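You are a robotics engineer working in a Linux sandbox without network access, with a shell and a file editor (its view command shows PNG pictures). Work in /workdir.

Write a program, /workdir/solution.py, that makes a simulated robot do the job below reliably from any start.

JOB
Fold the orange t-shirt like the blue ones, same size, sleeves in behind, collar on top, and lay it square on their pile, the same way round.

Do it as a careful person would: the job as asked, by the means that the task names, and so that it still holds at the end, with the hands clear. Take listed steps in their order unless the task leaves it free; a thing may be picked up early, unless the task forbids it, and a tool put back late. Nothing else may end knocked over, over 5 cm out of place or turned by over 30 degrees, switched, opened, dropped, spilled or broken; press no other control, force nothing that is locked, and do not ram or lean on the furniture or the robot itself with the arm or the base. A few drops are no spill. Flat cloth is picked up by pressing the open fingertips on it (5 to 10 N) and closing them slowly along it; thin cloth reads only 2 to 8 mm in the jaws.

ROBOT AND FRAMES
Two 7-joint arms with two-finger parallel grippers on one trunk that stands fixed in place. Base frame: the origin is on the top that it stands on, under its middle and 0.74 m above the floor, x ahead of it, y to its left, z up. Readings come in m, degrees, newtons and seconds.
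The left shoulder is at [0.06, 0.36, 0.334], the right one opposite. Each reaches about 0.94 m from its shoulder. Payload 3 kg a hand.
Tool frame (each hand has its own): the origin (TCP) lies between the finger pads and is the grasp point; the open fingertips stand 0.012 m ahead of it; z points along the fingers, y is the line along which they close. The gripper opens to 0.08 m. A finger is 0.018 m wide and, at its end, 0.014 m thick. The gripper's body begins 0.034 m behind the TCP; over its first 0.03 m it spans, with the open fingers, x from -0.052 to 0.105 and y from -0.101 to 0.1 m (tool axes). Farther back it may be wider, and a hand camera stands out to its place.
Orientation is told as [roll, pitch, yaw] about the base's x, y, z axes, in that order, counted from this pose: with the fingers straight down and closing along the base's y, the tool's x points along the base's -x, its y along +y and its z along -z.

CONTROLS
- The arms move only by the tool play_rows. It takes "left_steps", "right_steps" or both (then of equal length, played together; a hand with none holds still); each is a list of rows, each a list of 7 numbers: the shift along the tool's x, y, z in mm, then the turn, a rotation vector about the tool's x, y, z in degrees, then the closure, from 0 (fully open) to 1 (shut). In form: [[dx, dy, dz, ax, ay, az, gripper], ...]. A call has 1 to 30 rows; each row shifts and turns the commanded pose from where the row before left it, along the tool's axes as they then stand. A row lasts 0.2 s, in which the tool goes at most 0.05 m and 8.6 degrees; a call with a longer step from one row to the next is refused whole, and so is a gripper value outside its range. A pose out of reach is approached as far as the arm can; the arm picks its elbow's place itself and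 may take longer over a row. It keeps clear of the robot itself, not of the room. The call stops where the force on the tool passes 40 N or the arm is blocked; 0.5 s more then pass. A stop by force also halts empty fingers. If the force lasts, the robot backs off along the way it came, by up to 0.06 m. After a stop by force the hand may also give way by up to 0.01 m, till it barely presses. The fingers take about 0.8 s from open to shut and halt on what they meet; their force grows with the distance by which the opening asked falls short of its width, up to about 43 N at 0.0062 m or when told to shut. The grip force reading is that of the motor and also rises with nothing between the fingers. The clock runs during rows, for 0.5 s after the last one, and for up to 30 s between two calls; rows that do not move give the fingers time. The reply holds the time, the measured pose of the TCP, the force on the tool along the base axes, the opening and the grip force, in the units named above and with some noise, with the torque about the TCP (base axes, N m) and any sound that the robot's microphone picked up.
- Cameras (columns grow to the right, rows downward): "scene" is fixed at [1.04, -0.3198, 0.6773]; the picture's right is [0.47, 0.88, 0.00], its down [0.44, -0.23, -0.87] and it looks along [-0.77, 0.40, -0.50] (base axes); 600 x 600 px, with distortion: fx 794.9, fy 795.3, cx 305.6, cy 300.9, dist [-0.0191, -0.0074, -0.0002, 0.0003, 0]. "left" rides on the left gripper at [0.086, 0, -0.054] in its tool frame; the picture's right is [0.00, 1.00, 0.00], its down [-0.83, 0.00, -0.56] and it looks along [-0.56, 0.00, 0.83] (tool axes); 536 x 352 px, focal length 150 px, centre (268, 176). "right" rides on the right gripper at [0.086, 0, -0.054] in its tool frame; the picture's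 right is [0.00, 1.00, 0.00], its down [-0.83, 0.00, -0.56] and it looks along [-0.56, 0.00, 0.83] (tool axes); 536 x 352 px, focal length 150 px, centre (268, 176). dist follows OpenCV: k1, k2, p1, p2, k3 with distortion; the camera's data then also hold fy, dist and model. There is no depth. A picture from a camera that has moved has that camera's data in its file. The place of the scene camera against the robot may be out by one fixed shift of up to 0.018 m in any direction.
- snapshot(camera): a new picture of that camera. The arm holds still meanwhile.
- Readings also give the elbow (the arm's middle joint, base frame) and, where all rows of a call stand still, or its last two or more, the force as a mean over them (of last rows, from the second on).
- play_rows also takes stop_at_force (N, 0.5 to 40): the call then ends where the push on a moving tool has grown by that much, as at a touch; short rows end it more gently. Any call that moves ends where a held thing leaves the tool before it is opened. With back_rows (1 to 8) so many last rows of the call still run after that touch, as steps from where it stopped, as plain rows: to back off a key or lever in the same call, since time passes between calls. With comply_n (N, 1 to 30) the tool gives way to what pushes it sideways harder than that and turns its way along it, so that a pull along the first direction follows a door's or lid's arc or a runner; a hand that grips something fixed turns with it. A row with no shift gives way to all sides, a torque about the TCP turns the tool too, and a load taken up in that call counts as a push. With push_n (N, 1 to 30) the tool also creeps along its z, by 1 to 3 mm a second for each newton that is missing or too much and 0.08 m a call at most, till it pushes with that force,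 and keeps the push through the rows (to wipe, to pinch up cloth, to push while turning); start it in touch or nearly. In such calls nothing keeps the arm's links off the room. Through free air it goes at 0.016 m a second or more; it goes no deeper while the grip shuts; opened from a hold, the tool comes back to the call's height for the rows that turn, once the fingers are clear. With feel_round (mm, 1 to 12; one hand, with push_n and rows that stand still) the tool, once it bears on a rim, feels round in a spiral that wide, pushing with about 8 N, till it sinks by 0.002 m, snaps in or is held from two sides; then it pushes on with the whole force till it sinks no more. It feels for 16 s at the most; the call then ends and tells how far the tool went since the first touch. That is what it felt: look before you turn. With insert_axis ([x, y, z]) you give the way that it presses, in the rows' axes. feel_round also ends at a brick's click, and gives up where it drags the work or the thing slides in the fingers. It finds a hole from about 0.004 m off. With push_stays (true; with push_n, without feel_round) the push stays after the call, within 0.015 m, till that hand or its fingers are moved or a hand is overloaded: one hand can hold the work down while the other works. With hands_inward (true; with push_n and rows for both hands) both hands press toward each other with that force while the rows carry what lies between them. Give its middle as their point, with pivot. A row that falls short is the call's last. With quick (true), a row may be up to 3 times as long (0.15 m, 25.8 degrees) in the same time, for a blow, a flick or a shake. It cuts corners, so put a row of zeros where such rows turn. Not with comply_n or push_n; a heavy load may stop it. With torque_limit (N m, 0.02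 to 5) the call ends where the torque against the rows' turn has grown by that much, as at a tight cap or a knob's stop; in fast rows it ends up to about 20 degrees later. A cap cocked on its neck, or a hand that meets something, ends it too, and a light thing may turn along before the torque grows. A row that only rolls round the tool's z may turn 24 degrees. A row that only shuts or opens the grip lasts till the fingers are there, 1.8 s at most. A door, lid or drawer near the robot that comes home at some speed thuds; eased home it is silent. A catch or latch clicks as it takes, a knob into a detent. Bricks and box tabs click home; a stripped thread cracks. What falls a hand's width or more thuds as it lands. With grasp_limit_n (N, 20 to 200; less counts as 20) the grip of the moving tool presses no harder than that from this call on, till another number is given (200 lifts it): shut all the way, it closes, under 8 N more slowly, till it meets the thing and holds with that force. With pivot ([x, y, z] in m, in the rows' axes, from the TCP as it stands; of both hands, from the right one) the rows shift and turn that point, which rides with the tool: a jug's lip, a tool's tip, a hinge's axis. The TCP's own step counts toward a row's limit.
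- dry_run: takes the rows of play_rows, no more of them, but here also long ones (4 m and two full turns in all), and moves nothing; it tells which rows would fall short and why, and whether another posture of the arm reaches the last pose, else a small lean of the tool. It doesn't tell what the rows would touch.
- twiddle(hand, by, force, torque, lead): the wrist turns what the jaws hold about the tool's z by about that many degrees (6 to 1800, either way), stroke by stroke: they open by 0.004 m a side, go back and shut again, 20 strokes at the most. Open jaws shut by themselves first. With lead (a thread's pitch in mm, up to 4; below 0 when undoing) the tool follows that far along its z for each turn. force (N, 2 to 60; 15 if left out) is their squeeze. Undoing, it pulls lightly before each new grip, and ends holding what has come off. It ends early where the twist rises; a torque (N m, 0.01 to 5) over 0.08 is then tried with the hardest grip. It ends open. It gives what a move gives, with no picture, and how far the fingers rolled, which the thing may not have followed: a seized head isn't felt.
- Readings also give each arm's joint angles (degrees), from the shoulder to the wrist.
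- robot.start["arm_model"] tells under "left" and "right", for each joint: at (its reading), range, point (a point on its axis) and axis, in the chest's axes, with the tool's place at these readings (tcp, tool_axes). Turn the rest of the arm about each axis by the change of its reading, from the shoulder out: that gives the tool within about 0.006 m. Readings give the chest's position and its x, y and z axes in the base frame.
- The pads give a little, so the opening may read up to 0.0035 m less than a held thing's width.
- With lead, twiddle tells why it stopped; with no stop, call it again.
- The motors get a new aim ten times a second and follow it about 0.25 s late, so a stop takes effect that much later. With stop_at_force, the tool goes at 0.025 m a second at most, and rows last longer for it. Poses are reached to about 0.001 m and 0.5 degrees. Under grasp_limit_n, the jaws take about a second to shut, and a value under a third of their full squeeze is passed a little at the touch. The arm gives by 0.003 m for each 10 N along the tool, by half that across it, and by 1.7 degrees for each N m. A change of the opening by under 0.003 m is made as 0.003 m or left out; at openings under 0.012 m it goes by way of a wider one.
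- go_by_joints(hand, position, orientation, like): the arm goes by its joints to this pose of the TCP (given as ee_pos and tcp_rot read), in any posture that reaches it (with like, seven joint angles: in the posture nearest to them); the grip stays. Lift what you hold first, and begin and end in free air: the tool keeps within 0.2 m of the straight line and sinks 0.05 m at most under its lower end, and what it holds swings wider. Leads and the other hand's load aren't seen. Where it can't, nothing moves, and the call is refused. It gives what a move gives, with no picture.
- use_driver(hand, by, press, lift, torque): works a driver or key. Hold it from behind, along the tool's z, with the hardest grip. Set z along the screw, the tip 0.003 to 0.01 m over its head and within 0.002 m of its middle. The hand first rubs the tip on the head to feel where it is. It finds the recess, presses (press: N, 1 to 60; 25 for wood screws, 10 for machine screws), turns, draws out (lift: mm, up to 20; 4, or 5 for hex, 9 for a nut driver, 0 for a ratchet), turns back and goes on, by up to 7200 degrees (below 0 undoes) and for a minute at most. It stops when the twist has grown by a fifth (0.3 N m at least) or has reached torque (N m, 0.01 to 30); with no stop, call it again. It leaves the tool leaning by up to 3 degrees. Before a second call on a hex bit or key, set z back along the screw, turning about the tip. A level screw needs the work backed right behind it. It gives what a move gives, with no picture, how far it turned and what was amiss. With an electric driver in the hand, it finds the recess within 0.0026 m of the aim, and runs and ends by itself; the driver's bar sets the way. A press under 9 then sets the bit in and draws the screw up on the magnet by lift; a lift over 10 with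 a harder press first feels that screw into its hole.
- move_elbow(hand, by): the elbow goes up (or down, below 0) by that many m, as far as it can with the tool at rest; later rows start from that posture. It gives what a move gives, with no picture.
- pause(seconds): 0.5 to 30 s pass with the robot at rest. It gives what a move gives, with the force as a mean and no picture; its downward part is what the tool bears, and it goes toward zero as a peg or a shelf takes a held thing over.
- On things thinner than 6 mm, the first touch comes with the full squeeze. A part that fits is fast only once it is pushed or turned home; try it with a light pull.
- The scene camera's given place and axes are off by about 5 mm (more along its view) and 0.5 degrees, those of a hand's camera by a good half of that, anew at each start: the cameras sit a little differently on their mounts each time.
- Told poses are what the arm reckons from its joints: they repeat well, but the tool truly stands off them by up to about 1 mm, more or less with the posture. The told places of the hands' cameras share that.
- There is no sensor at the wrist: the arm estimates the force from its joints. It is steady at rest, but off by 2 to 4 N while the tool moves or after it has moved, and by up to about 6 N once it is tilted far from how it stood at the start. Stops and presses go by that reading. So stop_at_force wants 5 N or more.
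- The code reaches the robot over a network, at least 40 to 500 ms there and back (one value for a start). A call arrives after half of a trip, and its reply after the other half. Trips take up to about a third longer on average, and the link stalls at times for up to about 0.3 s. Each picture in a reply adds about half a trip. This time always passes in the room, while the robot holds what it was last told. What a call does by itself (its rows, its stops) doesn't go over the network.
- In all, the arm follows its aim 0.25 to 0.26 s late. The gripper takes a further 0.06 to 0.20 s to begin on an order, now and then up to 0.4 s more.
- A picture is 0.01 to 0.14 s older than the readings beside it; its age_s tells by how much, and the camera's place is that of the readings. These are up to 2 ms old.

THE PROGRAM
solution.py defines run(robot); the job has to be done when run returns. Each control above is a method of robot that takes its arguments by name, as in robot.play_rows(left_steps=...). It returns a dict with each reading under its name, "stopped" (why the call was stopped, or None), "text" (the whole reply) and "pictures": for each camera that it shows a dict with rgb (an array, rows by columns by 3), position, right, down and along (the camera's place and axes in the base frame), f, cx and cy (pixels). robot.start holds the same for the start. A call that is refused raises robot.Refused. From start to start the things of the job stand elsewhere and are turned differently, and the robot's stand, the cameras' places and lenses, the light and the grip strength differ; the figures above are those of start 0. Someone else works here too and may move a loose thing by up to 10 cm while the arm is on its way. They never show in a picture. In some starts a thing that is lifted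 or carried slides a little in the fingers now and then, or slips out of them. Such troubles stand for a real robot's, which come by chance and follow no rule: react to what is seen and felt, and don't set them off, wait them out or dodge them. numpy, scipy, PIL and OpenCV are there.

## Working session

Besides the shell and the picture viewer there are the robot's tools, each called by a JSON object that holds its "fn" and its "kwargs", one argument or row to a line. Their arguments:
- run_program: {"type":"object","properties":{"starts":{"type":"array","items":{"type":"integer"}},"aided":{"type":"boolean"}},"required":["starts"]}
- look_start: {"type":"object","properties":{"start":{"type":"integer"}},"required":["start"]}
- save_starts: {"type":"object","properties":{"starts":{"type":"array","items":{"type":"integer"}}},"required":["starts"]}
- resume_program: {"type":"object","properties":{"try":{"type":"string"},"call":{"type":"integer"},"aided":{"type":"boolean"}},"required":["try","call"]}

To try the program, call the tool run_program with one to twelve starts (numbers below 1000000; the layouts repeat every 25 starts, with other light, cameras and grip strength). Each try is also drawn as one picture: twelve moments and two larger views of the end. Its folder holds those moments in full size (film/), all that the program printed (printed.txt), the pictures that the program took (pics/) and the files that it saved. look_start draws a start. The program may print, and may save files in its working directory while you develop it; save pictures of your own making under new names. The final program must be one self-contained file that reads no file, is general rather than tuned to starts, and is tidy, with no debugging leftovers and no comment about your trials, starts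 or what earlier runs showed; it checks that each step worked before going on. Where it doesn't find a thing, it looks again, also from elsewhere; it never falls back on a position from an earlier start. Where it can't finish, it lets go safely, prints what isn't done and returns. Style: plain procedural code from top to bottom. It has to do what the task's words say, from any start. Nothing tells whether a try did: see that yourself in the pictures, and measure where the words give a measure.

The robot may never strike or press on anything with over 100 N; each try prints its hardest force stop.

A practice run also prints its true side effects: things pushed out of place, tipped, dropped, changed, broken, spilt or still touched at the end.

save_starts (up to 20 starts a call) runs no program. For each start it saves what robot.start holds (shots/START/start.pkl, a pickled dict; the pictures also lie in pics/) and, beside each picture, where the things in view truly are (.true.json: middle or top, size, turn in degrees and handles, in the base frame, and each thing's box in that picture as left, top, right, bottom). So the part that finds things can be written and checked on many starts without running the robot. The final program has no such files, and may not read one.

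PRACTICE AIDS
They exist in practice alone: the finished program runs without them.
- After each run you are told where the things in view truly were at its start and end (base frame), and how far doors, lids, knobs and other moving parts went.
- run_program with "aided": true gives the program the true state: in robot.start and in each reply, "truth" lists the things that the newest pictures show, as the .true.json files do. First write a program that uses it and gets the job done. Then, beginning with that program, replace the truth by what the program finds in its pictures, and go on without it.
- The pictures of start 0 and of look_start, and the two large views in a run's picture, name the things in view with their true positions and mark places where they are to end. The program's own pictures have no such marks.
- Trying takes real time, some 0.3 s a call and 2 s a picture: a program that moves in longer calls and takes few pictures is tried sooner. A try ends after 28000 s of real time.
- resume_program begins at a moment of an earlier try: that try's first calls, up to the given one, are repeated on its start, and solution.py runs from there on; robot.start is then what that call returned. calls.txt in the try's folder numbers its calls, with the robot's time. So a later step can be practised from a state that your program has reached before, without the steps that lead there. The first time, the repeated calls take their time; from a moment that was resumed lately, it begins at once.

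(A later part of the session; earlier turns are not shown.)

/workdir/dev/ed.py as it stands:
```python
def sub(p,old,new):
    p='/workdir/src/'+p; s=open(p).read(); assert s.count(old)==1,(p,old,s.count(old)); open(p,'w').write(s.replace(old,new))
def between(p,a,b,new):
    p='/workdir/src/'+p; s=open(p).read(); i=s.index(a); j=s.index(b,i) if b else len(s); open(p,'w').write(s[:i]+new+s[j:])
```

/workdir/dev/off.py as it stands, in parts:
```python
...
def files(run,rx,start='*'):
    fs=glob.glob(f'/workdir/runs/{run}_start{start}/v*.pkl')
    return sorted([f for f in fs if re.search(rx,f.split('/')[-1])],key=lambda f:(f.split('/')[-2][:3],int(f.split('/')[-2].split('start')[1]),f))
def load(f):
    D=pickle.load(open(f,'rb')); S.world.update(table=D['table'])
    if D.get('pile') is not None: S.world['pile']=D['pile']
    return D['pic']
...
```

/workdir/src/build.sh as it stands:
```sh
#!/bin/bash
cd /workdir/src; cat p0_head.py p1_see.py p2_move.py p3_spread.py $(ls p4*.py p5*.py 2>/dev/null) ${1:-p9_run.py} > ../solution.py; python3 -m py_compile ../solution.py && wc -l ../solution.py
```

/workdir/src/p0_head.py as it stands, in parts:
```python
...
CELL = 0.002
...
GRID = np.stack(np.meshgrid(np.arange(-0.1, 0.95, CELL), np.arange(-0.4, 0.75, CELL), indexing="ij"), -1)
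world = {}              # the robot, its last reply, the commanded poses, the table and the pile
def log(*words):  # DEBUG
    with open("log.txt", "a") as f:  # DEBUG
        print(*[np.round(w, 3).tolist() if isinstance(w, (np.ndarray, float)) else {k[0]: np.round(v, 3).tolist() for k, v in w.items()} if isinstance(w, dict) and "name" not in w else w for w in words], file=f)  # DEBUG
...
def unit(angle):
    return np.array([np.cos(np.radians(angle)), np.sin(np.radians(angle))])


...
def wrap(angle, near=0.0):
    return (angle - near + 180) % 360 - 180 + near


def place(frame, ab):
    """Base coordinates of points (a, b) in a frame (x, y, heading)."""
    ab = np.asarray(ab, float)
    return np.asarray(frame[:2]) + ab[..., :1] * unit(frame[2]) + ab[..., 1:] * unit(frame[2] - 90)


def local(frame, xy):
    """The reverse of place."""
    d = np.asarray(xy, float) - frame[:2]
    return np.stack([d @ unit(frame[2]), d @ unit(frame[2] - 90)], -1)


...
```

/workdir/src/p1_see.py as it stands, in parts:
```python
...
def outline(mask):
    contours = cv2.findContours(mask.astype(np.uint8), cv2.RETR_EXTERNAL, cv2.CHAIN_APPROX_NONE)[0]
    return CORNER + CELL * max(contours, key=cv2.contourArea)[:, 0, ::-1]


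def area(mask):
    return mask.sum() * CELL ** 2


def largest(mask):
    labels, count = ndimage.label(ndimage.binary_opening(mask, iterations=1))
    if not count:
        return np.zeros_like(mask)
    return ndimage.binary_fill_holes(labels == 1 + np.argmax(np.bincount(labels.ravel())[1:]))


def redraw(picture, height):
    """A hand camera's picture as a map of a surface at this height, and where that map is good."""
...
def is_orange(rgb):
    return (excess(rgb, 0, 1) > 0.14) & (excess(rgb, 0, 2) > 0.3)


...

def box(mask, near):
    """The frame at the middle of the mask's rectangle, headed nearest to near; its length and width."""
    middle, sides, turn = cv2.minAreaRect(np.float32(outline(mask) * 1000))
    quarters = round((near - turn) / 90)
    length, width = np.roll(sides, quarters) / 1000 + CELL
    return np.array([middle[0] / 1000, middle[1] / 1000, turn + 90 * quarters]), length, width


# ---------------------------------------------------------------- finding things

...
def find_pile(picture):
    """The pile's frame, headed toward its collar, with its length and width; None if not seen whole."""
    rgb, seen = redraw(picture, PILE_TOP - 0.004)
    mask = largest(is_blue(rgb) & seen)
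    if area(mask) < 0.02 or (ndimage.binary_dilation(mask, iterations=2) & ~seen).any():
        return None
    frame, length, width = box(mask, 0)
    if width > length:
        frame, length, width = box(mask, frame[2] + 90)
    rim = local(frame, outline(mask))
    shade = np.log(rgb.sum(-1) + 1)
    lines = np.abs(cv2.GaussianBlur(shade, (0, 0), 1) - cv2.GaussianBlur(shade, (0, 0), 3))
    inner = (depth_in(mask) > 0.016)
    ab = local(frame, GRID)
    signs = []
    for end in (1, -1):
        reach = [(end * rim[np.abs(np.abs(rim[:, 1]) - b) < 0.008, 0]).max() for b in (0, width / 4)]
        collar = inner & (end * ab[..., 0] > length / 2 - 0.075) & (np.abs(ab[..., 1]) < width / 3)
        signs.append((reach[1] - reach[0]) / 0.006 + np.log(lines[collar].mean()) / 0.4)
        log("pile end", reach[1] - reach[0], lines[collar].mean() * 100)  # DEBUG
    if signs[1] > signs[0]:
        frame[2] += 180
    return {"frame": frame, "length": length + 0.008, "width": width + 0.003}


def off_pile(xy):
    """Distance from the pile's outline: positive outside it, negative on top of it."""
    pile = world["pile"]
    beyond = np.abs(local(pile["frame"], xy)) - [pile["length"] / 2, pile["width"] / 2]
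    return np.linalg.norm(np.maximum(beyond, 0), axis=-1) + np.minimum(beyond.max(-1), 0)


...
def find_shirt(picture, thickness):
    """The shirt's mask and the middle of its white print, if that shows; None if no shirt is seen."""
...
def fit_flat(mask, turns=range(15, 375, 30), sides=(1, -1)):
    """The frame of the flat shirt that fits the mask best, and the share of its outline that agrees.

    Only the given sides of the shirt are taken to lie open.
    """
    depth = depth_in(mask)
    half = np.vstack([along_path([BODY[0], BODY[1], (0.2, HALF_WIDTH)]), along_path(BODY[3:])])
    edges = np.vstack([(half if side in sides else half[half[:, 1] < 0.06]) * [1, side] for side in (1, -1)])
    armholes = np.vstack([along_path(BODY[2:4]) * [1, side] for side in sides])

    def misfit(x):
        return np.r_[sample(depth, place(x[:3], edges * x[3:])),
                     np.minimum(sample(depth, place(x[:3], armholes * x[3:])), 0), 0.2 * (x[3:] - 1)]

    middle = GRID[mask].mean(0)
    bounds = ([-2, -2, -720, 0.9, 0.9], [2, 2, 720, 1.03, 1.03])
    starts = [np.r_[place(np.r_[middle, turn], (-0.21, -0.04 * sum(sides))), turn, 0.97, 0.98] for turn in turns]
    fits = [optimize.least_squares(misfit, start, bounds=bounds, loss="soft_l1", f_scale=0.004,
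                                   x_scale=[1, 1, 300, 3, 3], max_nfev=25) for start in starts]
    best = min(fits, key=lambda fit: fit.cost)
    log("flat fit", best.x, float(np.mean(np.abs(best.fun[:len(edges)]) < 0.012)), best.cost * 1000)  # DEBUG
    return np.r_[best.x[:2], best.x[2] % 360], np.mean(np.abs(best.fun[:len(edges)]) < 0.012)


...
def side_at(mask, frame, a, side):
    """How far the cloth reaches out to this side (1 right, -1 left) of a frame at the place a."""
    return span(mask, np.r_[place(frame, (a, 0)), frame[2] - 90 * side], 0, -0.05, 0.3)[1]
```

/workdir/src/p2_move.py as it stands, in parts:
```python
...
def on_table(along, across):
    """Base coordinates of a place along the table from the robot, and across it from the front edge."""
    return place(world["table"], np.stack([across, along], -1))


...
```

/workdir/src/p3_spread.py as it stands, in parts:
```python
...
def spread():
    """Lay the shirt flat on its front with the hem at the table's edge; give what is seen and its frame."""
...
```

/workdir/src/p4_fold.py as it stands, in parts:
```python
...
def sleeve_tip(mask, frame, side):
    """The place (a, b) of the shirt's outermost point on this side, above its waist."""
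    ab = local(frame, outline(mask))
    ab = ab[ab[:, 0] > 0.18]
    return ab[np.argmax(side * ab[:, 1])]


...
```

```bash
cd /workdir; cat dev/off.py; cat > /tmp/t.py <<'E'
import sys; sys.path.insert(0,'/workdir/dev')
from off import *
import glob,re
for d in sorted(glob.glob('/workdir/runs/040_start*')):
    L=open(d+'/log.txt').read().split('\n')
    fs=sorted(glob.glob(d+'/v*spread.pkl'))
    p=load(fs[-1]); s=S.find_shirt(p,0.004) if 'S' in globals() else find_shirt(p,0.004)
    M=S if 'S' in globals() else sys.modules['solution']
    fr,ag=M.fit_flat(s['mask'],[135])
    ne=[l for l in L if l.startswith('near edge')]
    print(d[-2:],np.round(M.local(M.world['table'],fr[:2]),3),round(fr[2]),round(ag,2),round(M.area(s['mask']),3),'tips',np.round(M.sleeve_tip(s['mask'],fr,-1),3),np.round(M.sleeve_tip(s['mask'],fr,1),3),ne[0][10:48] if ne else '')
E
python3 /tmp/t.py; SEL=-1: FLOW=1 python3 dev/sheet.py 040 'spread' 0.0025 4
```

```text
import sys,glob,pickle,re,numpy as np,cv2
sys.path.insert(0,'/workdir')
import solution as S
from solution import *
S.log=lambda *a:None
def files(run,rx,start='*'):
    fs=glob.glob(f'/workdir/runs/{run}_start{start}/v*.pkl')
    return sorted([f for f in fs if re.search(rx,f.split('/')[-1])],key=lambda f:(f.split('/')[-2][:3],int(f.split('/')[-2].split('start')[1]),f))
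def load(f):
    D=pickle.load(open(f,'rb')); S.world.update(table=D['table'])
    if D.get('pile') is not None: S.world['pile']=D['pile']
    return D['pic']
def name(f): return f.split('/')[-2].replace('_start','/')+' '+f.split('/')[-1][1:4]
np.set_printoptions(precision=3,suppress=True,linewidth=200)
27 [0.013 0.296] 133 0.92 0.124 tips [ 0.32  -0.199] [0.314 0.192] [0.081, 0.082, 0.081, 0.079, 0.079] [0
28 [0.027 0.305] 136 0.97 0.117 tips [ 0.335 -0.201] [0.262 0.169] [0.069, 0.077, 0.081, 0.086, 0.086] [0
30 [0.011 0.319] 134 1.0 0.137 tips [ 0.345 -0.231] [0.324 0.216] [0.08, 0.08, 0.079, 0.08, 0.08] [0.392
32 [0.047 0.329] 135 0.82 0.1 tips [ 0.283 -0.14 ] [0.263 0.157] [0.093, 0.087, 0.072, 0.071, 0.049] [0
33 [0.023 0.305] 137 0.94 0.112 tips [ 0.311 -0.194] [0.238 0.172] [0.092, 0.087, 0.076, 0.071, 0.063] [0
34 [0.018 0.288] 135 0.96 0.13 tips [ 0.322 -0.22 ] [0.324 0.198] [0.083, 0.083, 0.08, 0.081, 0.08] [0.4
35 [0.018 0.312] 135 0.97 0.118 tips [ 0.356 -0.162] [0.299 0.163] [0.08, 0.089, 0.091, 0.093, 0.097] [0.
36 [0.019 0.291] 136 1.0 0.118 tips [ 0.262 -0.2  ] [0.285 0.205] [0.108, 0.1, 0.09, 0.085, 0.071] [0.41
38 [0.011 0.343] 137 0.99 0.127 tips [ 0.328 -0.2  ] [0.296 0.2  ] [0.084, 0.086, 0.09, 0.1, 0.113] [0.41
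40 [0.034 0.311] 139 0.87 0.109 tips [ 0.33  -0.193] [0.295 0.156] [0.084, 0.082, 0.078, 0.084, 0.074] [0
42 [0.039 0.309] 137 0.97 0.126 tips [ 0.325 -0.191] [0.312 0.223] [0.078, 0.081, 0.081, 0.085, 0.101] [0
46 [0.024 0.308] 137 0.87 0.112 tips [ 0.333 -0.171] [0.35  0.191] [0.071, 0.08, 0.086, 0.09, 0.1] [0.396
```

View /workdir/my/a.png

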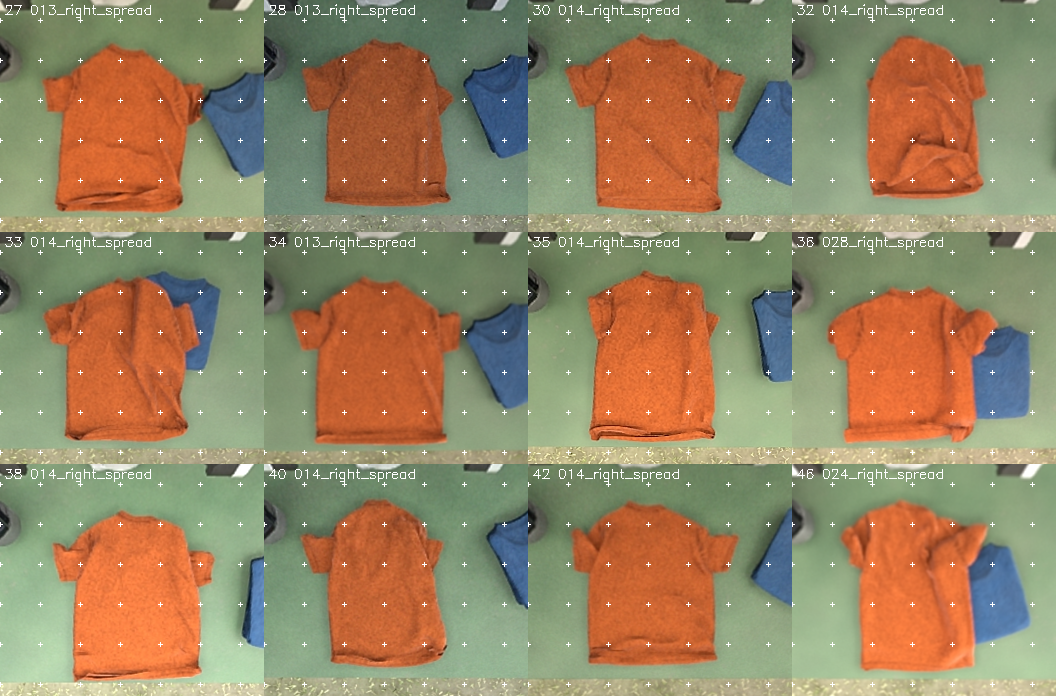

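```bash
cd /workdir; for s in 36 33; do echo == $s; grep -A14 "^half" runs/040_start$s/log.txt | cut -c1-330 | sed 's/\[[-0-9.]*, [-0-9.]*, [-0-9.]*\], 0\.0[0-9]*)/)/g' | head -16; done; cat dev/mv.sh dev/brief.sh
```

```text
== 36
half {'l': [0.462, -0.068, 0.014, -129.806, 1.921, 2.305, 0.375], 'r': [0.359, -0.172, 0.014, 50.194, -3.841, -4.609, 0.375]}
move t 353.9 ('l', [0.4642, -0.0697, 0.0296], [-130.0, 2.0, 2.0], ) ('r', [0.3604, -0.1713, 0.0293], [50.0, -4.0, -5.0], ) elb -0.05/-0.06 j [15, 42, 30, -63] [19, 19, -1, 26] ap 0.174 []
move t 355.1 ('l', [0.4644, -0.07, 0.022], [-130.0, 2.0, 2.0], ) ('r', [0.3602, -0.1713, 0.0203], [50.0, -4.0, -5.0], ) elb -0.06/-0.06 j [16, 43, 29, -63] [28, 21, -10, 30] ap 0.174 []
move t 355.8 ('r', [0.3599, -0.1713, 0.0193], [50.0, -4.0, -5.0], ) elb -0.06/-0.06 j [16, 43, 29, -63] [29, 22, -11, 30] ap 0.174 []
move t 361.4 ('l', [0.4647, -0.0695, 0.0215], [-130.0, 2.0, 2.0], ) ('r', [0.3597, -0.171, 0.0193], [50.0, -4.0, -5.0], ) elb -0.06/-0.06 j [16, 43, 29, -63] [27, 22, -9, 29] ap 0.174 []
move t 364.7 ('l', [0.4755, -0.0783, 0.2009], [-130.0, 2.0, 2.0], ) ('r', [0.3803, -0.1892, 0.199], [50.0, -4.0, -5.0], ) elb 0.05/0.05 j [6, 24, 43, -72] [-20, -32, 54, -54] ap 0.174 []
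photo 33 left raw_up
top 0.251 0.179
move t 367.7 ('l', [0.3214, 0.0481, 0.0368], [-130.0, 2.0, 2.0], ) ('r', [0.2289, -0.0611, 0.034], [50.0, -4.0, -5.0], ) elb 0.05/0.05 j [17, 21, 25, -60] [-59, -25, 139, -57] ap 0.174 []
move t 368.8 ('l', [0.3214, 0.048, 0.0368], [-130.0, 2.0, 2.0], ) ('r', [0.2289, -0.0611, 0.0341], [50.0, -4.0, -5.0], ) elb 0.05/0.05 j [17, 21, 25, -60] [-59, -25, 139, -57] ap 0.174 []
move t 370.4 ('l', [0.3215, 0.0482, 0.1212], [-130.0, 2.0, 2.0], ) ('r', [0.2279, -0.0617, 0.1187], [50.0, -1.0, 1.0], ) elb 0.17/0.17 j [-4, 2, 53, -84] [-8, -24, 82, -23] ap 0.156 []
move t 374.5 ('l', [0.7141, 0.4733, 0.3299], [-90.0, -0.0, 0.0], ) elb 0.18/0.15 j [-29, 22, 23, -94] [-8, -24, 82, -23] ap 0.509 []
move t 377.8 ('r', [0.6877, -0.4047, 0.3292], [90.0, 0.0, 0.0], ) elb 0.18/0.15 j [-29, 22, 23, -94] [-41, 18, 42, -86] ap 0.724 []
move t 381.2 ('r', [0.2598, 0.0148, 0.299], [135.0, -14.0, 14.0], ) elb 0.18/0.15 j [-29, 22, 23, -94] [-4, -41, 68, -88] ap 0.327 []
photo 34 right packet
== 33
half {'l': [0.454, -0.076, 0.014, -136.444, 4.348, 4.134, 0.375], 'r': [0.358, -0.175, 0.014, 43.556, -4.348, -4.134, 0.375]}
move t 233.7 ('l', [0.4555, -0.0782, 0.0319], [-136.0, 4.0, 4.0], ) ('r', [0.3586, -0.176, 0.0277], [44.0, -4.0, -4.0], ) elb -0.05/-0.06 j [21, 40, 25, -78] [11, 20, 5, 48] ap 0.174 []
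move t 235.1 ('l', [0.4557, -0.0782, 0.0201], [-136.0, 4.0, 4.0], ) ('r', [0.3585, -0.1761, 0.0197], [44.0, -4.0, -4.0], ) elb -0.06/-0.07 j [21, 41, 24, -77] [15, 22, 1, 55] ap 0.174 []
move t 236.5 ('l', [0.4559, -0.0779, 0.0191], [-136.0, 4.0, 4.0], ) ('r', [0.3584, -0.1762, 0.018], [44.0, -4.0, -4.0], ) elb -0.06/-0.07 j [21, 42, 24, -78] [15, 22, 0, 56] ap 0.174 []
move t 237.3 ('r', [0.3581, -0.1761, 0.0171], [44.0, -4.0, -4.0], ) elb -0.06/-0.07 j [21, 42, 24, -78] [16, 23, 0, 58] ap 0.174 []
move t 238.8 ('l', [0.4559, -0.0782, 0.0193], [-136.0, 4.0, 4.0], ) ('r', [0.3573, -0.1761, 0.0174], [44.0, -4.0, -4.0], ) elb -0.06/-0.07 j [21, 42, 24, -78] [16, 23, 0, 58] ap 0.174 []
move t 242.2 ('l', [0.4706, -0.0942, 0.203], [-136.0, 4.0, 4.0], ) ('r', [0.3707, -0.1886, 0.1988], [44.0, -4.0, -4.0], ) elb 0.04/0.04 j [13, 24, 36, -83] [-94, 46, 114, 23] ap 0.174 []
photo 20 left raw_up
top 0.274 0.223
move t 245.9 ('l', [0.3039, 0.0813, 0.0372], [-136.0, 4.0, 4.0], ) ('r', [0.2025, -0.0126, 0.0341], [44.0, -4.0, -4.0], ) elb 0.07/0.07 j [16, 17, 26, -82] [20, 23, 34, 85] ap 0.174 []
move t 247.2 ('l', [0.3038, 0.0813, 0.0371], [-136.0, 4.0, 4.0], ) ('r', [0.2026, -0.0127, 0.0342], [44.0, -4.0, -4.0], ) elb 0.07/0.07 j [16, 18, 26, -82] [20, 23, 34, 85] ap 0.174 []
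move t 249.4 ('l', [0.3036, 0.0813, 0.1216], [-136.0, 4.0, 4.0], ) ('r', [0.2043, -0.0125, 0.1197], [44.0, -4.0, -4.0], ) elb 0.21/0.21 j [2, -5, 49, -108] [-42, 9, 103, 50] ap 0.174 []
move t 253.7 ('l', [0.7106, 0.4818, 0.3311], [-89.0, 0.0, 0.0], ) elb 0.19/0.15 j [-30, 21, 22, -94] [-42, 9, 103, 51] ap 0.486 []
move t 257.3 ('r', [0.6998, -0.3981, 0.3259], [91.0, 0.0, 0.0], ) elb 0.19/0.15 j [-30, 21, 22, -94] [-64, 52, 85, -65] ap 0.724 []
UNWIND right 260.6 [-11.3, 16.2, 9.0, 97.5, -2.8, 66.5, -92.6] None
#!/bin/bash
sed -E 's/, \[-?[0-9.]+, -?[0-9.]+, -?[0-9.]+\], ([0-9.]+)\)/)/g; s/\.0([],])/\1/g; s/([0-9]\.[0-9]{2})[0-9]+([],])/\1\2/g; s/move t //; s/, /,/g; s/ \[\]$//; s/out of reach,approached as far as the arm can//; s/'"'"'//g' | cut -c1-${W:-250}
#!/bin/bash
# brief.sh RUN regex [starts]
run=$1; rx=$2; shift 2
for d in $( [ $# -gt 0 ] && for s in "$@"; do echo runs/${run}_start$s; done || ls -dv runs/${run}_start* ); do echo "== ${d##*_}"; grep -E "$rx" $d/log.txt | sed 's/np.float64//g' | cut -c1-${W:-170}; done
```

View /workdir/start0/pics/000_scene.png

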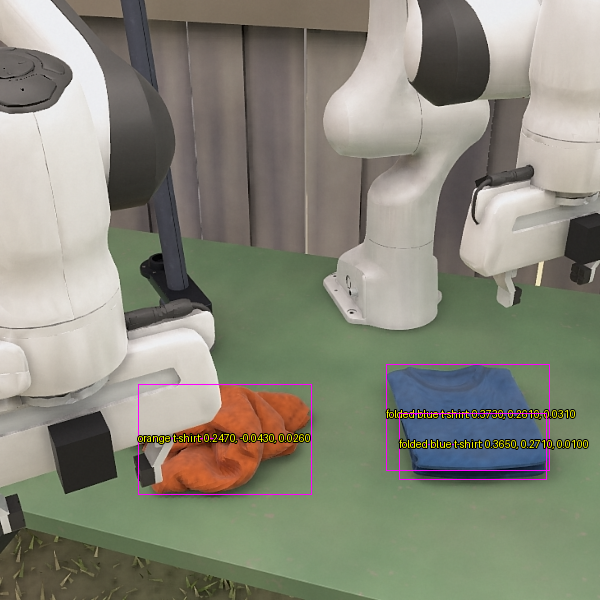

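```bash
cd /workdir; ls shots | tr '\n' ' '; ls shots/3 shots/3/pics; python3 -c "
import json,glob
print(open(glob.glob('/workdir/shots/3/pics/*scene*.true.json')[0]).read()[:1500])"; ls runs/040_start27 | head -40 | tr '\n' ' '
```

```text
0 1 10 11 12 13 14 15 16 17 18 19 2 20 21 22 23 24 3 4 5 6 7 8 9 shots/3:
pics
start.pkl

shots/3/pics:
000_left.json
000_left.png
000_left.true.json
000_right.json
000_right.png
000_right.true.json
000_scene.json
000_scene.png
000_scene.true.json
{"time_s": 0.0, "things": [{"name": "orange t-shirt", "centre": [0.282, 0.07, 0.026], "corners": [[0.202, -0.012, 0.008], [0.365, -0.012, 0.005], [0.374, 0.111, 0.031], [0.236, 0.196, 0.007]], "top_z": 0.073, "own_corners": [[0.27, 0.084, 0.001], [0.274, 0.017, 0.001], [0.277, -0.025, 0.005], [0.257, 0.165, 0.001]], "lies_open": 0.24, "neck": [0.23, -0.033, 0.001], "box": [136, 405, 339, 542]}, {"name": "folded blue t-shirt", "centre": [0.506, 0.346, 0.031], "size": [0.189, 0.229, 0.021], "yaw": 69.0, "tilt": 0, "foot_top_z": [0.021, 0.042], "box": [452, 458, 614, 609]}, {"name": "folded blue t-shirt", "centre": [0.499, 0.358, 0.01], "size": [0.189, 0.229, 0.021], "yaw": 66.0, "tilt": 0, "foot_top_z": [-0.002, 0.022], "box": [468, 549, 480, 609]}]}
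calls.txt film film.png log.txt pics printed.txt solution.py v001_right_.pkl v002_left_.pkl v003_right_spread.pkl v004_left_raw_hover.pkl v005_right_raw_hover.pkl v006_scene_hang.pkl v007_scene_start.pkl v008_right_spread.pkl v009_left_raw_hover.pkl v010_right_raw_hover.pkl v011_scene_hang.pkl v012_scene_start.pkl v013_right_spread.pkl v014_right_first.pkl v015_right_near.pkl v016_right_strip.pkl v017_left_raw_up.pkl v018_right_packet.pkl v019_right_turned.pkl v020_scene_over.pkl v021_left_end.pkl 
```

```bash
cd /workdir; cat > /tmp/e.py <<'E'
import sys; sys.path.insert(0,'/workdir/dev')
from ed import *
between('p1_see.py','def box(mask, near):','# ---------------------------------------------------------------- finding things','''def beyond(frame, length, width, xy):
    """Distance from the outline of a rectangle round a frame: positive outside it, negative inside."""
    out = np.abs(local(frame, xy)) - [length / 2, width / 2]
    return np.linalg.norm(np.maximum(out, 0), axis=-1) + np.minimum(out.max(-1), 0)


def box(mask, near):
    """The rectangle that fits the mask's outline: its middle's frame, headed nearest to near, length and width."""
    rim = outline(mask)
    middle, sides, turn = cv2.minAreaRect(np.float32(rim * 1000))
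    start = np.r_[np.array(middle) / 1000, turn, np.array(sides) / 1000 - 0.006]
    fit = optimize.least_squares(lambda x: beyond(x[:3], x[3], x[4], rim), start, loss="soft_l1", f_scale=0.002,
                                 x_scale=[1, 1, 500, 1, 1]).x
    quarters = round((near - fit[2]) / 90)
    length, width = np.roll(fit[3:], quarters) + CELL
    return fit[:3] + [0, 0, 90 * quarters], length, width


''')
sub('p1_see.py','''    beyond = np.abs(local(pile["frame"], xy)) - [pile["length"] / 2, pile["width"] / 2]
    return np.linalg.norm(np.maximum(beyond, 0), axis=-1) + np.minimum(beyond.max(-1), 0)
''','''    return beyond(pile["frame"], pile["length"], pile["width"], xy)
''')
E
cat dev/ed.py; python3 /tmp/e.py; src/build.sh; cat > /tmp/t.py <<'E'
import sys,json; sys.path.insert(0,'/workdir/dev')
from off import *
seen=set(); R=[]
for f in files('0[234]*',r'v00\d_left_\.pkl'):
    s=int(f.split('/')[-2].split('start')[1])
    if s in seen: continue
    p=load(f); pile=find_pile(p)
    if not pile: continue
    seen.add(s)
    T=[t for t in json.load(open(f'/workdir/shots/{s%25}/pics/000_scene.true.json'))['things'] if 'blue' in t['name']]
    T.sort(key=lambda t:-t['centre'][2])
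    if len(T)<2: print(s,'few'); continue
    fr=np.r_[T[0]['centre'][:2],T[0]['yaw']+90]
    r=np.r_[local(fr,pile['frame'][:2]),wrap(pile['frame'][2]-fr[2]),pile['length'],pile['width'],local(fr,T[1]['centre'][:2]),T[1]['yaw']-T[0]['yaw'],len(T)]
    R.append(r); print(s,r)
R=np.array(R); print(R.mean(0),R.std(0))
E
python3 /tmp/t.py
```

```text
def sub(p,old,new):
    p='/workdir/src/'+p; s=open(p).read(); assert s.count(old)==1,(p,old,s.count(old)); open(p,'w').write(s.replace(old,new))
def between(p,a,b,new):
    p='/workdir/src/'+p; s=open(p).read(); i=s.index(a); j=s.index(b,i) if b else len(s); open(p,'w').write(s[:i]+new+s[j:])
1016 ../solution.py
0 [-0.009  0.004 -0.064  0.212  0.179  0.011  0.006 -3.     2.   ]
1 [ 0.002  0.001 -1.835  0.218  0.181  0.013  0.006 -3.     2.   ]
4 [-0.004 -0.     0.778  0.214  0.176  0.007  0.004 -3.     2.   ]
8 [-0.004  0.003 -1.243  0.214  0.183  0.011  0.012 -3.     2.   ]
12 [-0.006 -0.001 -0.77   0.211  0.176  0.007  0.004 -3.     2.   ]
18 [-0.     0.003 -1.029  0.213  0.177  0.011  0.011 -3.     2.   ]
6 [-0.005 -0.002 -0.235  0.21   0.173  0.011  0.013 -3.     2.   ]
7 [-0.002 -0.003 -0.019  0.214  0.177  0.011  0.014 -3.     2.   ]
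27 [-0.001  0.003  1.361  0.212  0.173  0.009  0.011 -2.     2.   ]
28 [-0.003  0.003  0.626  0.217  0.178  0.011  0.009 -3.     2.   ]
30 [ 0.002 -0.001  0.655  0.214  0.176  0.006  0.004 -3.     2.   ]
32 [-0.004 -0.003  0.125  0.216  0.179  0.011  0.014 -3.     2.   ]
33 [-0.004  0.003 -1.515  0.213  0.183  0.011  0.012 -3.     2.   ]
34 [-0.004 -0.002  0.893  0.21   0.172  0.009  0.011 -2.     2.   ]
35 [-0.001  0.002  0.74   0.215  0.177  0.013  0.002 -3.     2.   ]
36 [ 0.002  0.003 -1.744  0.216  0.18   0.01   0.008 -3.     2.   ]
38 [-0.003 -0.004  0.631  0.217  0.177  0.01   0.013 -3.     2.   ]
40 [-0.002  0.003  1.39   0.217  0.178  0.009  0.011 -3.     2.   ]
42 [-0.003 -0.     0.721  0.212  0.175  0.006  0.005 -3.     2.   ]
46 [-0.001  0.004 -0.44   0.213  0.179  0.013  0.002 -2.     2.   ]
[-0.003  0.001 -0.049  0.214  0.177  0.01   0.009 -2.85   2.   ] [0.003 0.003 0.99  0.002 0.003 0.002 0.004 0.357 0.   ]
```

```bash
cd /workdir; cat > /tmp/e.py <<'E'
import sys; sys.path.insert(0,'/workdir/dev')
from ed import *
sub('p1_see.py','''    frame, length, width = box(mask, 0)
    if width > length:
        frame, length, width = box(mask, frame[2] + 90)
    rim = local(frame, outline(mask))
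''','''    frame, length, width = box(mask, 0)
    frame, length, width = bounds(mask, frame[2] + 90 * (width > length))
    rim = local(frame, outline(mask))
''')
sub('p1_see.py','''# ---------------------------------------------------------------- finding things''','''def bounds(mask, angle):
    """The smallest rectangle with this heading that holds the mask: its middle's frame, length and width."""
    frame = np.r_[0, 0, angle]
    rim = local(frame, outline(mask))
    return np.r_[place(frame, (rim.min(0) + rim.max(0)) / 2), angle], *(np.ptp(rim, axis=0) + CELL)


# ---------------------------------------------------------------- finding things''')
sub('p1_see.py','    bounds = ([-2, -2','    limits = ([-2, -2')
sub('p1_see.py','bounds=bounds','bounds=limits')
E
python3 /tmp/e.py; src/build.sh; python3 /tmp/t.py | tail -1; cat > /tmp/t2.py <<'E'
import sys,json; sys.path.insert(0,'/workdir/dev')
from off import *
S.world['table']=np.r_[0.388*unit(-45),135]
for s in range(25):
    T=[t for t in json.load(open(f'/workdir/shots/{s%25}/pics/000_scene.true.json'))['things'] if 'blue' in t['name']]
    T.sort(key=lambda t:-t['centre'][2])
    if not T: print(s,'none'); continue
    fr=np.r_[T[0]['centre'][:2],T[0]['yaw']+90]
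    S.world['pile']=dict(frame=fr,length=0.229,width=0.189)
    def lane(ac,r): 
        u=np.arange(0.1,0.5,0.005); d=off_pile(on_table(u,ac+0*u)); return round(float(u[np.argmax(d<r)]) if (d<r).any() else 0.5,3)
    print(s,local(S.world['table'],fr[:2])[::-1],fr[2],T[0]['size'],len(T),'edge u at 0.03,0.15,0.33:',[lane(a,0.001) for a in (0.03,0.15,0.33)],'twist u at .15,.2,.27',[lane(a,0.16) for a in (0.15,0.2,0.27)])
E
python3 /tmp/t2.py
```

```text
1022 ../solution.py
[ 0.     0.001 -0.049  0.225  0.185  0.01   0.009 -2.85   2.   ] [0.003 0.003 0.99  0.002 0.005 0.002 0.004 0.357 0.   ]
0 [0.448 0.309] 156.0 [0.189, 0.229, 0.021] 2 edge u at 0.03,0.15,0.33: [0.5, 0.5, 0.34] twist u at .15,.2,.27 [0.24, 0.22, 0.195]
1 [0.467 0.155] 140.0 [0.189, 0.229, 0.021] 2 edge u at 0.03,0.15,0.33: [0.5, 0.375, 0.5] twist u at .15,.2,.27 [0.215, 0.21, 0.205]
2 [0.609 0.235] 162.0 [0.189, 0.229, 0.021] 2 edge u at 0.03,0.15,0.33: [0.5, 0.5, 0.5] twist u at .15,.2,.27 [0.37, 0.345, 0.315]
3 [0.602 0.275] 159.0 [0.189, 0.229, 0.021] 2 edge u at 0.03,0.15,0.33: [0.5, 0.5, 0.475] twist u at .15,.2,.27 [0.38, 0.36, 0.33]
4 [0.592 0.213] 107.0 [0.189, 0.229, 0.021] 2 edge u at 0.03,0.15,0.33: [0.5, 0.465, 0.5] twist u at .15,.2,.27 [0.295, 0.305, 0.335]
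5 [0.624 0.213] 107.0 [0.189, 0.229, 0.021] 2 edge u at 0.03,0.15,0.33: [0.5, 0.5, 0.5] twist u at .15,.2,.27 [0.33, 0.335, 0.37]
6 [0.559 0.242] 129.0 [0.189, 0.229, 0.021] 2 edge u at 0.03,0.15,0.33: [0.5, 0.455, 0.475] twist u at .15,.2,.27 [0.295, 0.3, 0.31]
7 [0.75  0.197] 128.0 [0.189, 0.229, 0.021] 2 edge u at 0.03,0.15,0.33: [0.5, 0.5, 0.5] twist u at .15,.2,.27 [0.49, 0.495, 0.5]
8 [0.431 0.316] 125.0 [0.189, 0.229, 0.021] 2 edge u at 0.03,0.15,0.33: [0.5, 0.5, 0.34] twist u at .15,.2,.27 [0.175, 0.16, 0.165]
9 [0.605 0.237] 161.0 [0.189, 0.229, 0.021] 2 edge u at 0.03,0.15,0.33: [0.5, 0.5, 0.5] twist u at .15,.2,.27 [0.365, 0.345, 0.315]
10 [0.65  0.287] 146.0 [0.189, 0.229, 0.021] 2 edge u at 0.03,0.15,0.33: [0.5, 0.5, 0.5] twist u at .15,.2,.27 [0.42, 0.41, 0.395]
11 [0.486 0.194] 136.0 [0.189, 0.229, 0.021] 2 edge u at 0.03,0.15,0.33: [0.5, 0.395, 0.5] twist u at .15,.2,.27 [0.235, 0.235, 0.235]
12 [0.573 0.305] 110.0 [0.189, 0.229, 0.021] 2 edge u at 0.03,0.15,0.33: [0.5, 0.5, 0.48] twist u at .15,.2,.27 [0.31, 0.285, 0.285]
13 [0.688 0.201] 130.0 [0.189, 0.229, 0.021] 2 edge u at 0.03,0.15,0.33: [0.5, 0.5, 0.5] twist u at .15,.2,.27 [0.43, 0.435, 0.44]
14 [0.627 0.181] 135.0 [0.189, 0.229, 0.021] 2 edge u at 0.03,0.15,0.33: [0.5, 0.5, 0.5] twist u at .15,.2,.27 [0.375, 0.375, 0.375]
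15 [0.665 0.305] 162.0 [0.189, 0.229, 0.021] 2 edge u at 0.03,0.15,0.33: [0.5, 0.5, 0.5] twist u at .15,.2,.27 [0.46, 0.435, 0.4]
16 [0.611 0.182] 171.0 [0.189, 0.229, 0.021] 2 edge u at 0.03,0.15,0.33: [0.5, 0.5, 0.5] twist u at .15,.2,.27 [0.325, 0.31, 0.32]
17 [0.668 0.297] 106.0 [0.189, 0.229, 0.021] 2 edge u at 0.03,0.15,0.33: [0.5, 0.5, 0.5] twist u at .15,.2,.27 [0.4, 0.38, 0.375]
18 [0.463 0.184] 132.0 [0.189, 0.229, 0.021] 2 edge u at 0.03,0.15,0.33: [0.5, 0.37, 0.5] twist u at .15,.2,.27 [0.21, 0.21, 0.215]
19 [0.585 0.206] 139.0 [0.189, 0.229, 0.021] 2 edge u at 0.03,0.15,0.33: [0.5, 0.495, 0.5] twist u at .15,.2,.27 [0.335, 0.335, 0.33]
20 [0.591 0.251] 142.0 [0.189, 0.229, 0.021] 2 edge u at 0.03,0.15,0.33: [0.5, 0.5, 0.49] twist u at .15,.2,.27 [0.35, 0.345, 0.335]
21 [0.467 0.218] 151.0 [0.189, 0.229, 0.021] 2 edge u at 0.03,0.15,0.33: [0.5, 0.39, 0.44] twist u at .15,.2,.27 [0.225, 0.21, 0.19]
22 [0.448 0.201] 155.0 [0.189, 0.229, 0.021] 2 edge u at 0.03,0.15,0.33: [0.5, 0.365, 0.47] twist u at .15,.2,.27 [0.2, 0.18, 0.16]
23 [0.63  0.276] 139.0 [0.189, 0.229, 0.021] 2 edge u at 0.03,0.15,0.33: [0.5, 0.5, 0.5] twist u at .15,.2,.27 [0.385, 0.385, 0.38]
24 [0.592 0.185] 147.0 [0.189, 0.229, 0.021] 2 edge u at 0.03,0.15,0.33: [0.5, 0.5, 0.5] twist u at .15,.2,.27 [0.34, 0.33, 0.32]
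```

```bash
cd /workdir; cat > /tmp/t.py <<'E'
import sys,json; sys.path.insert(0,'/workdir/dev')
from off import *
import ast
for f in files('040','raw_up'):
    d=f.rsplit('/',1)[0]; s=d.split('start')[1]
    L=open(d+'/log.txt').read().split('\n')
    st=[l for l in L if l.startswith('strip')][0]; old=ast.literal_eval(st[6:st.index(']')+1])
    h=ast.literal_eval([l for l in L if l.startswith('half')][0][5:])
    strip=find_shirt(load(files('040','strip',s)[-1]),0.008); fr,l,w=box(strip['mask'],135)
    hem=np.r_[(np.array(h['l'][:2])+h['r'][:2])/2,old[2]]
    rgb,seen=redraw(load(f),0.008)
    cloth=largest(is_orange(rgb)&seen&(np.abs(local(hem,GRID)[...,1])<0.15))
    top=local(hem,GRID[cloth])[:,0].max()
    e=np.array([[side_at(cloth,hem,top-k,sd) for sd in (1,-1)] for k in (0.04,0.07,0.1,0.13)])
    print(s,'old %.1f new %.1f l %.3f w %.3f'%(old[2],fr[2],l,w),'top %.3f'%top,'mid',(e[:,0]-e[:,1])/2,'w',e.sum(1))
E
python3 /tmp/t.py; FLOW=1 WIN=0.04,0.38,-0.42,0.1 python3 dev/sheet.py 040 'strip|packet' 0.002 6
```

```text
27 old 135.0 new 133.6 l 0.410 w 0.160 top 0.285 mid [-0.013 -0.01  -0.005 -0.011] w [0.148 0.156 0.152 0.168]
28 old 135.3 new 136.3 l 0.407 w 0.162 top 0.270 mid [-0.036 -0.034 -0.03  -0.029] w [0.169 0.177 0.18  0.18 ]
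30 old 133.2 new 133.4 l 0.424 w 0.158 top 0.296 mid [0.01  0.014 0.016 0.016] w [0.155 0.159 0.16  0.159]
32 old 137.5 new 137.6 l 0.392 w 0.186 top 0.297 mid [-0.014 -0.009 -0.022 -0.03 ] w [0.136 0.176 0.211 0.22 ]
33 old 133.6 new 133.3 l 0.403 w 0.172 top 0.274 mid [0.007 0.01  0.01  0.012] w [0.167 0.169 0.174 0.174]
34 old 133.9 new 133.6 l 0.405 w 0.157 top 0.283 mid [-0.002  0.003  0.004  0.003] w [0.144 0.144 0.152 0.158]
35 old 133.1 new 135.3 l 0.428 w 0.172 top 0.187 mid [-0.065 -0.059 -0.056 -0.056] w [0.17  0.181 0.188 0.188]
36 old 140.2 new 138.9 l 0.381 w 0.166 top 0.251 mid [-0.014 -0.014  0.    -0.009] w [0.136 0.144 0.172 0.182]
40 old 136.8 new 138.4 l 0.402 w 0.167 top 0.275 mid [-0.037 -0.038 -0.026 -0.028] w [0.165 0.196 0.192 0.203]
42 old 137.6 new 134.5 l 0.404 w 0.162 top 0.202 mid [0.056 0.059 0.062 0.054] w [0.17  0.176 0.171 0.157]
```

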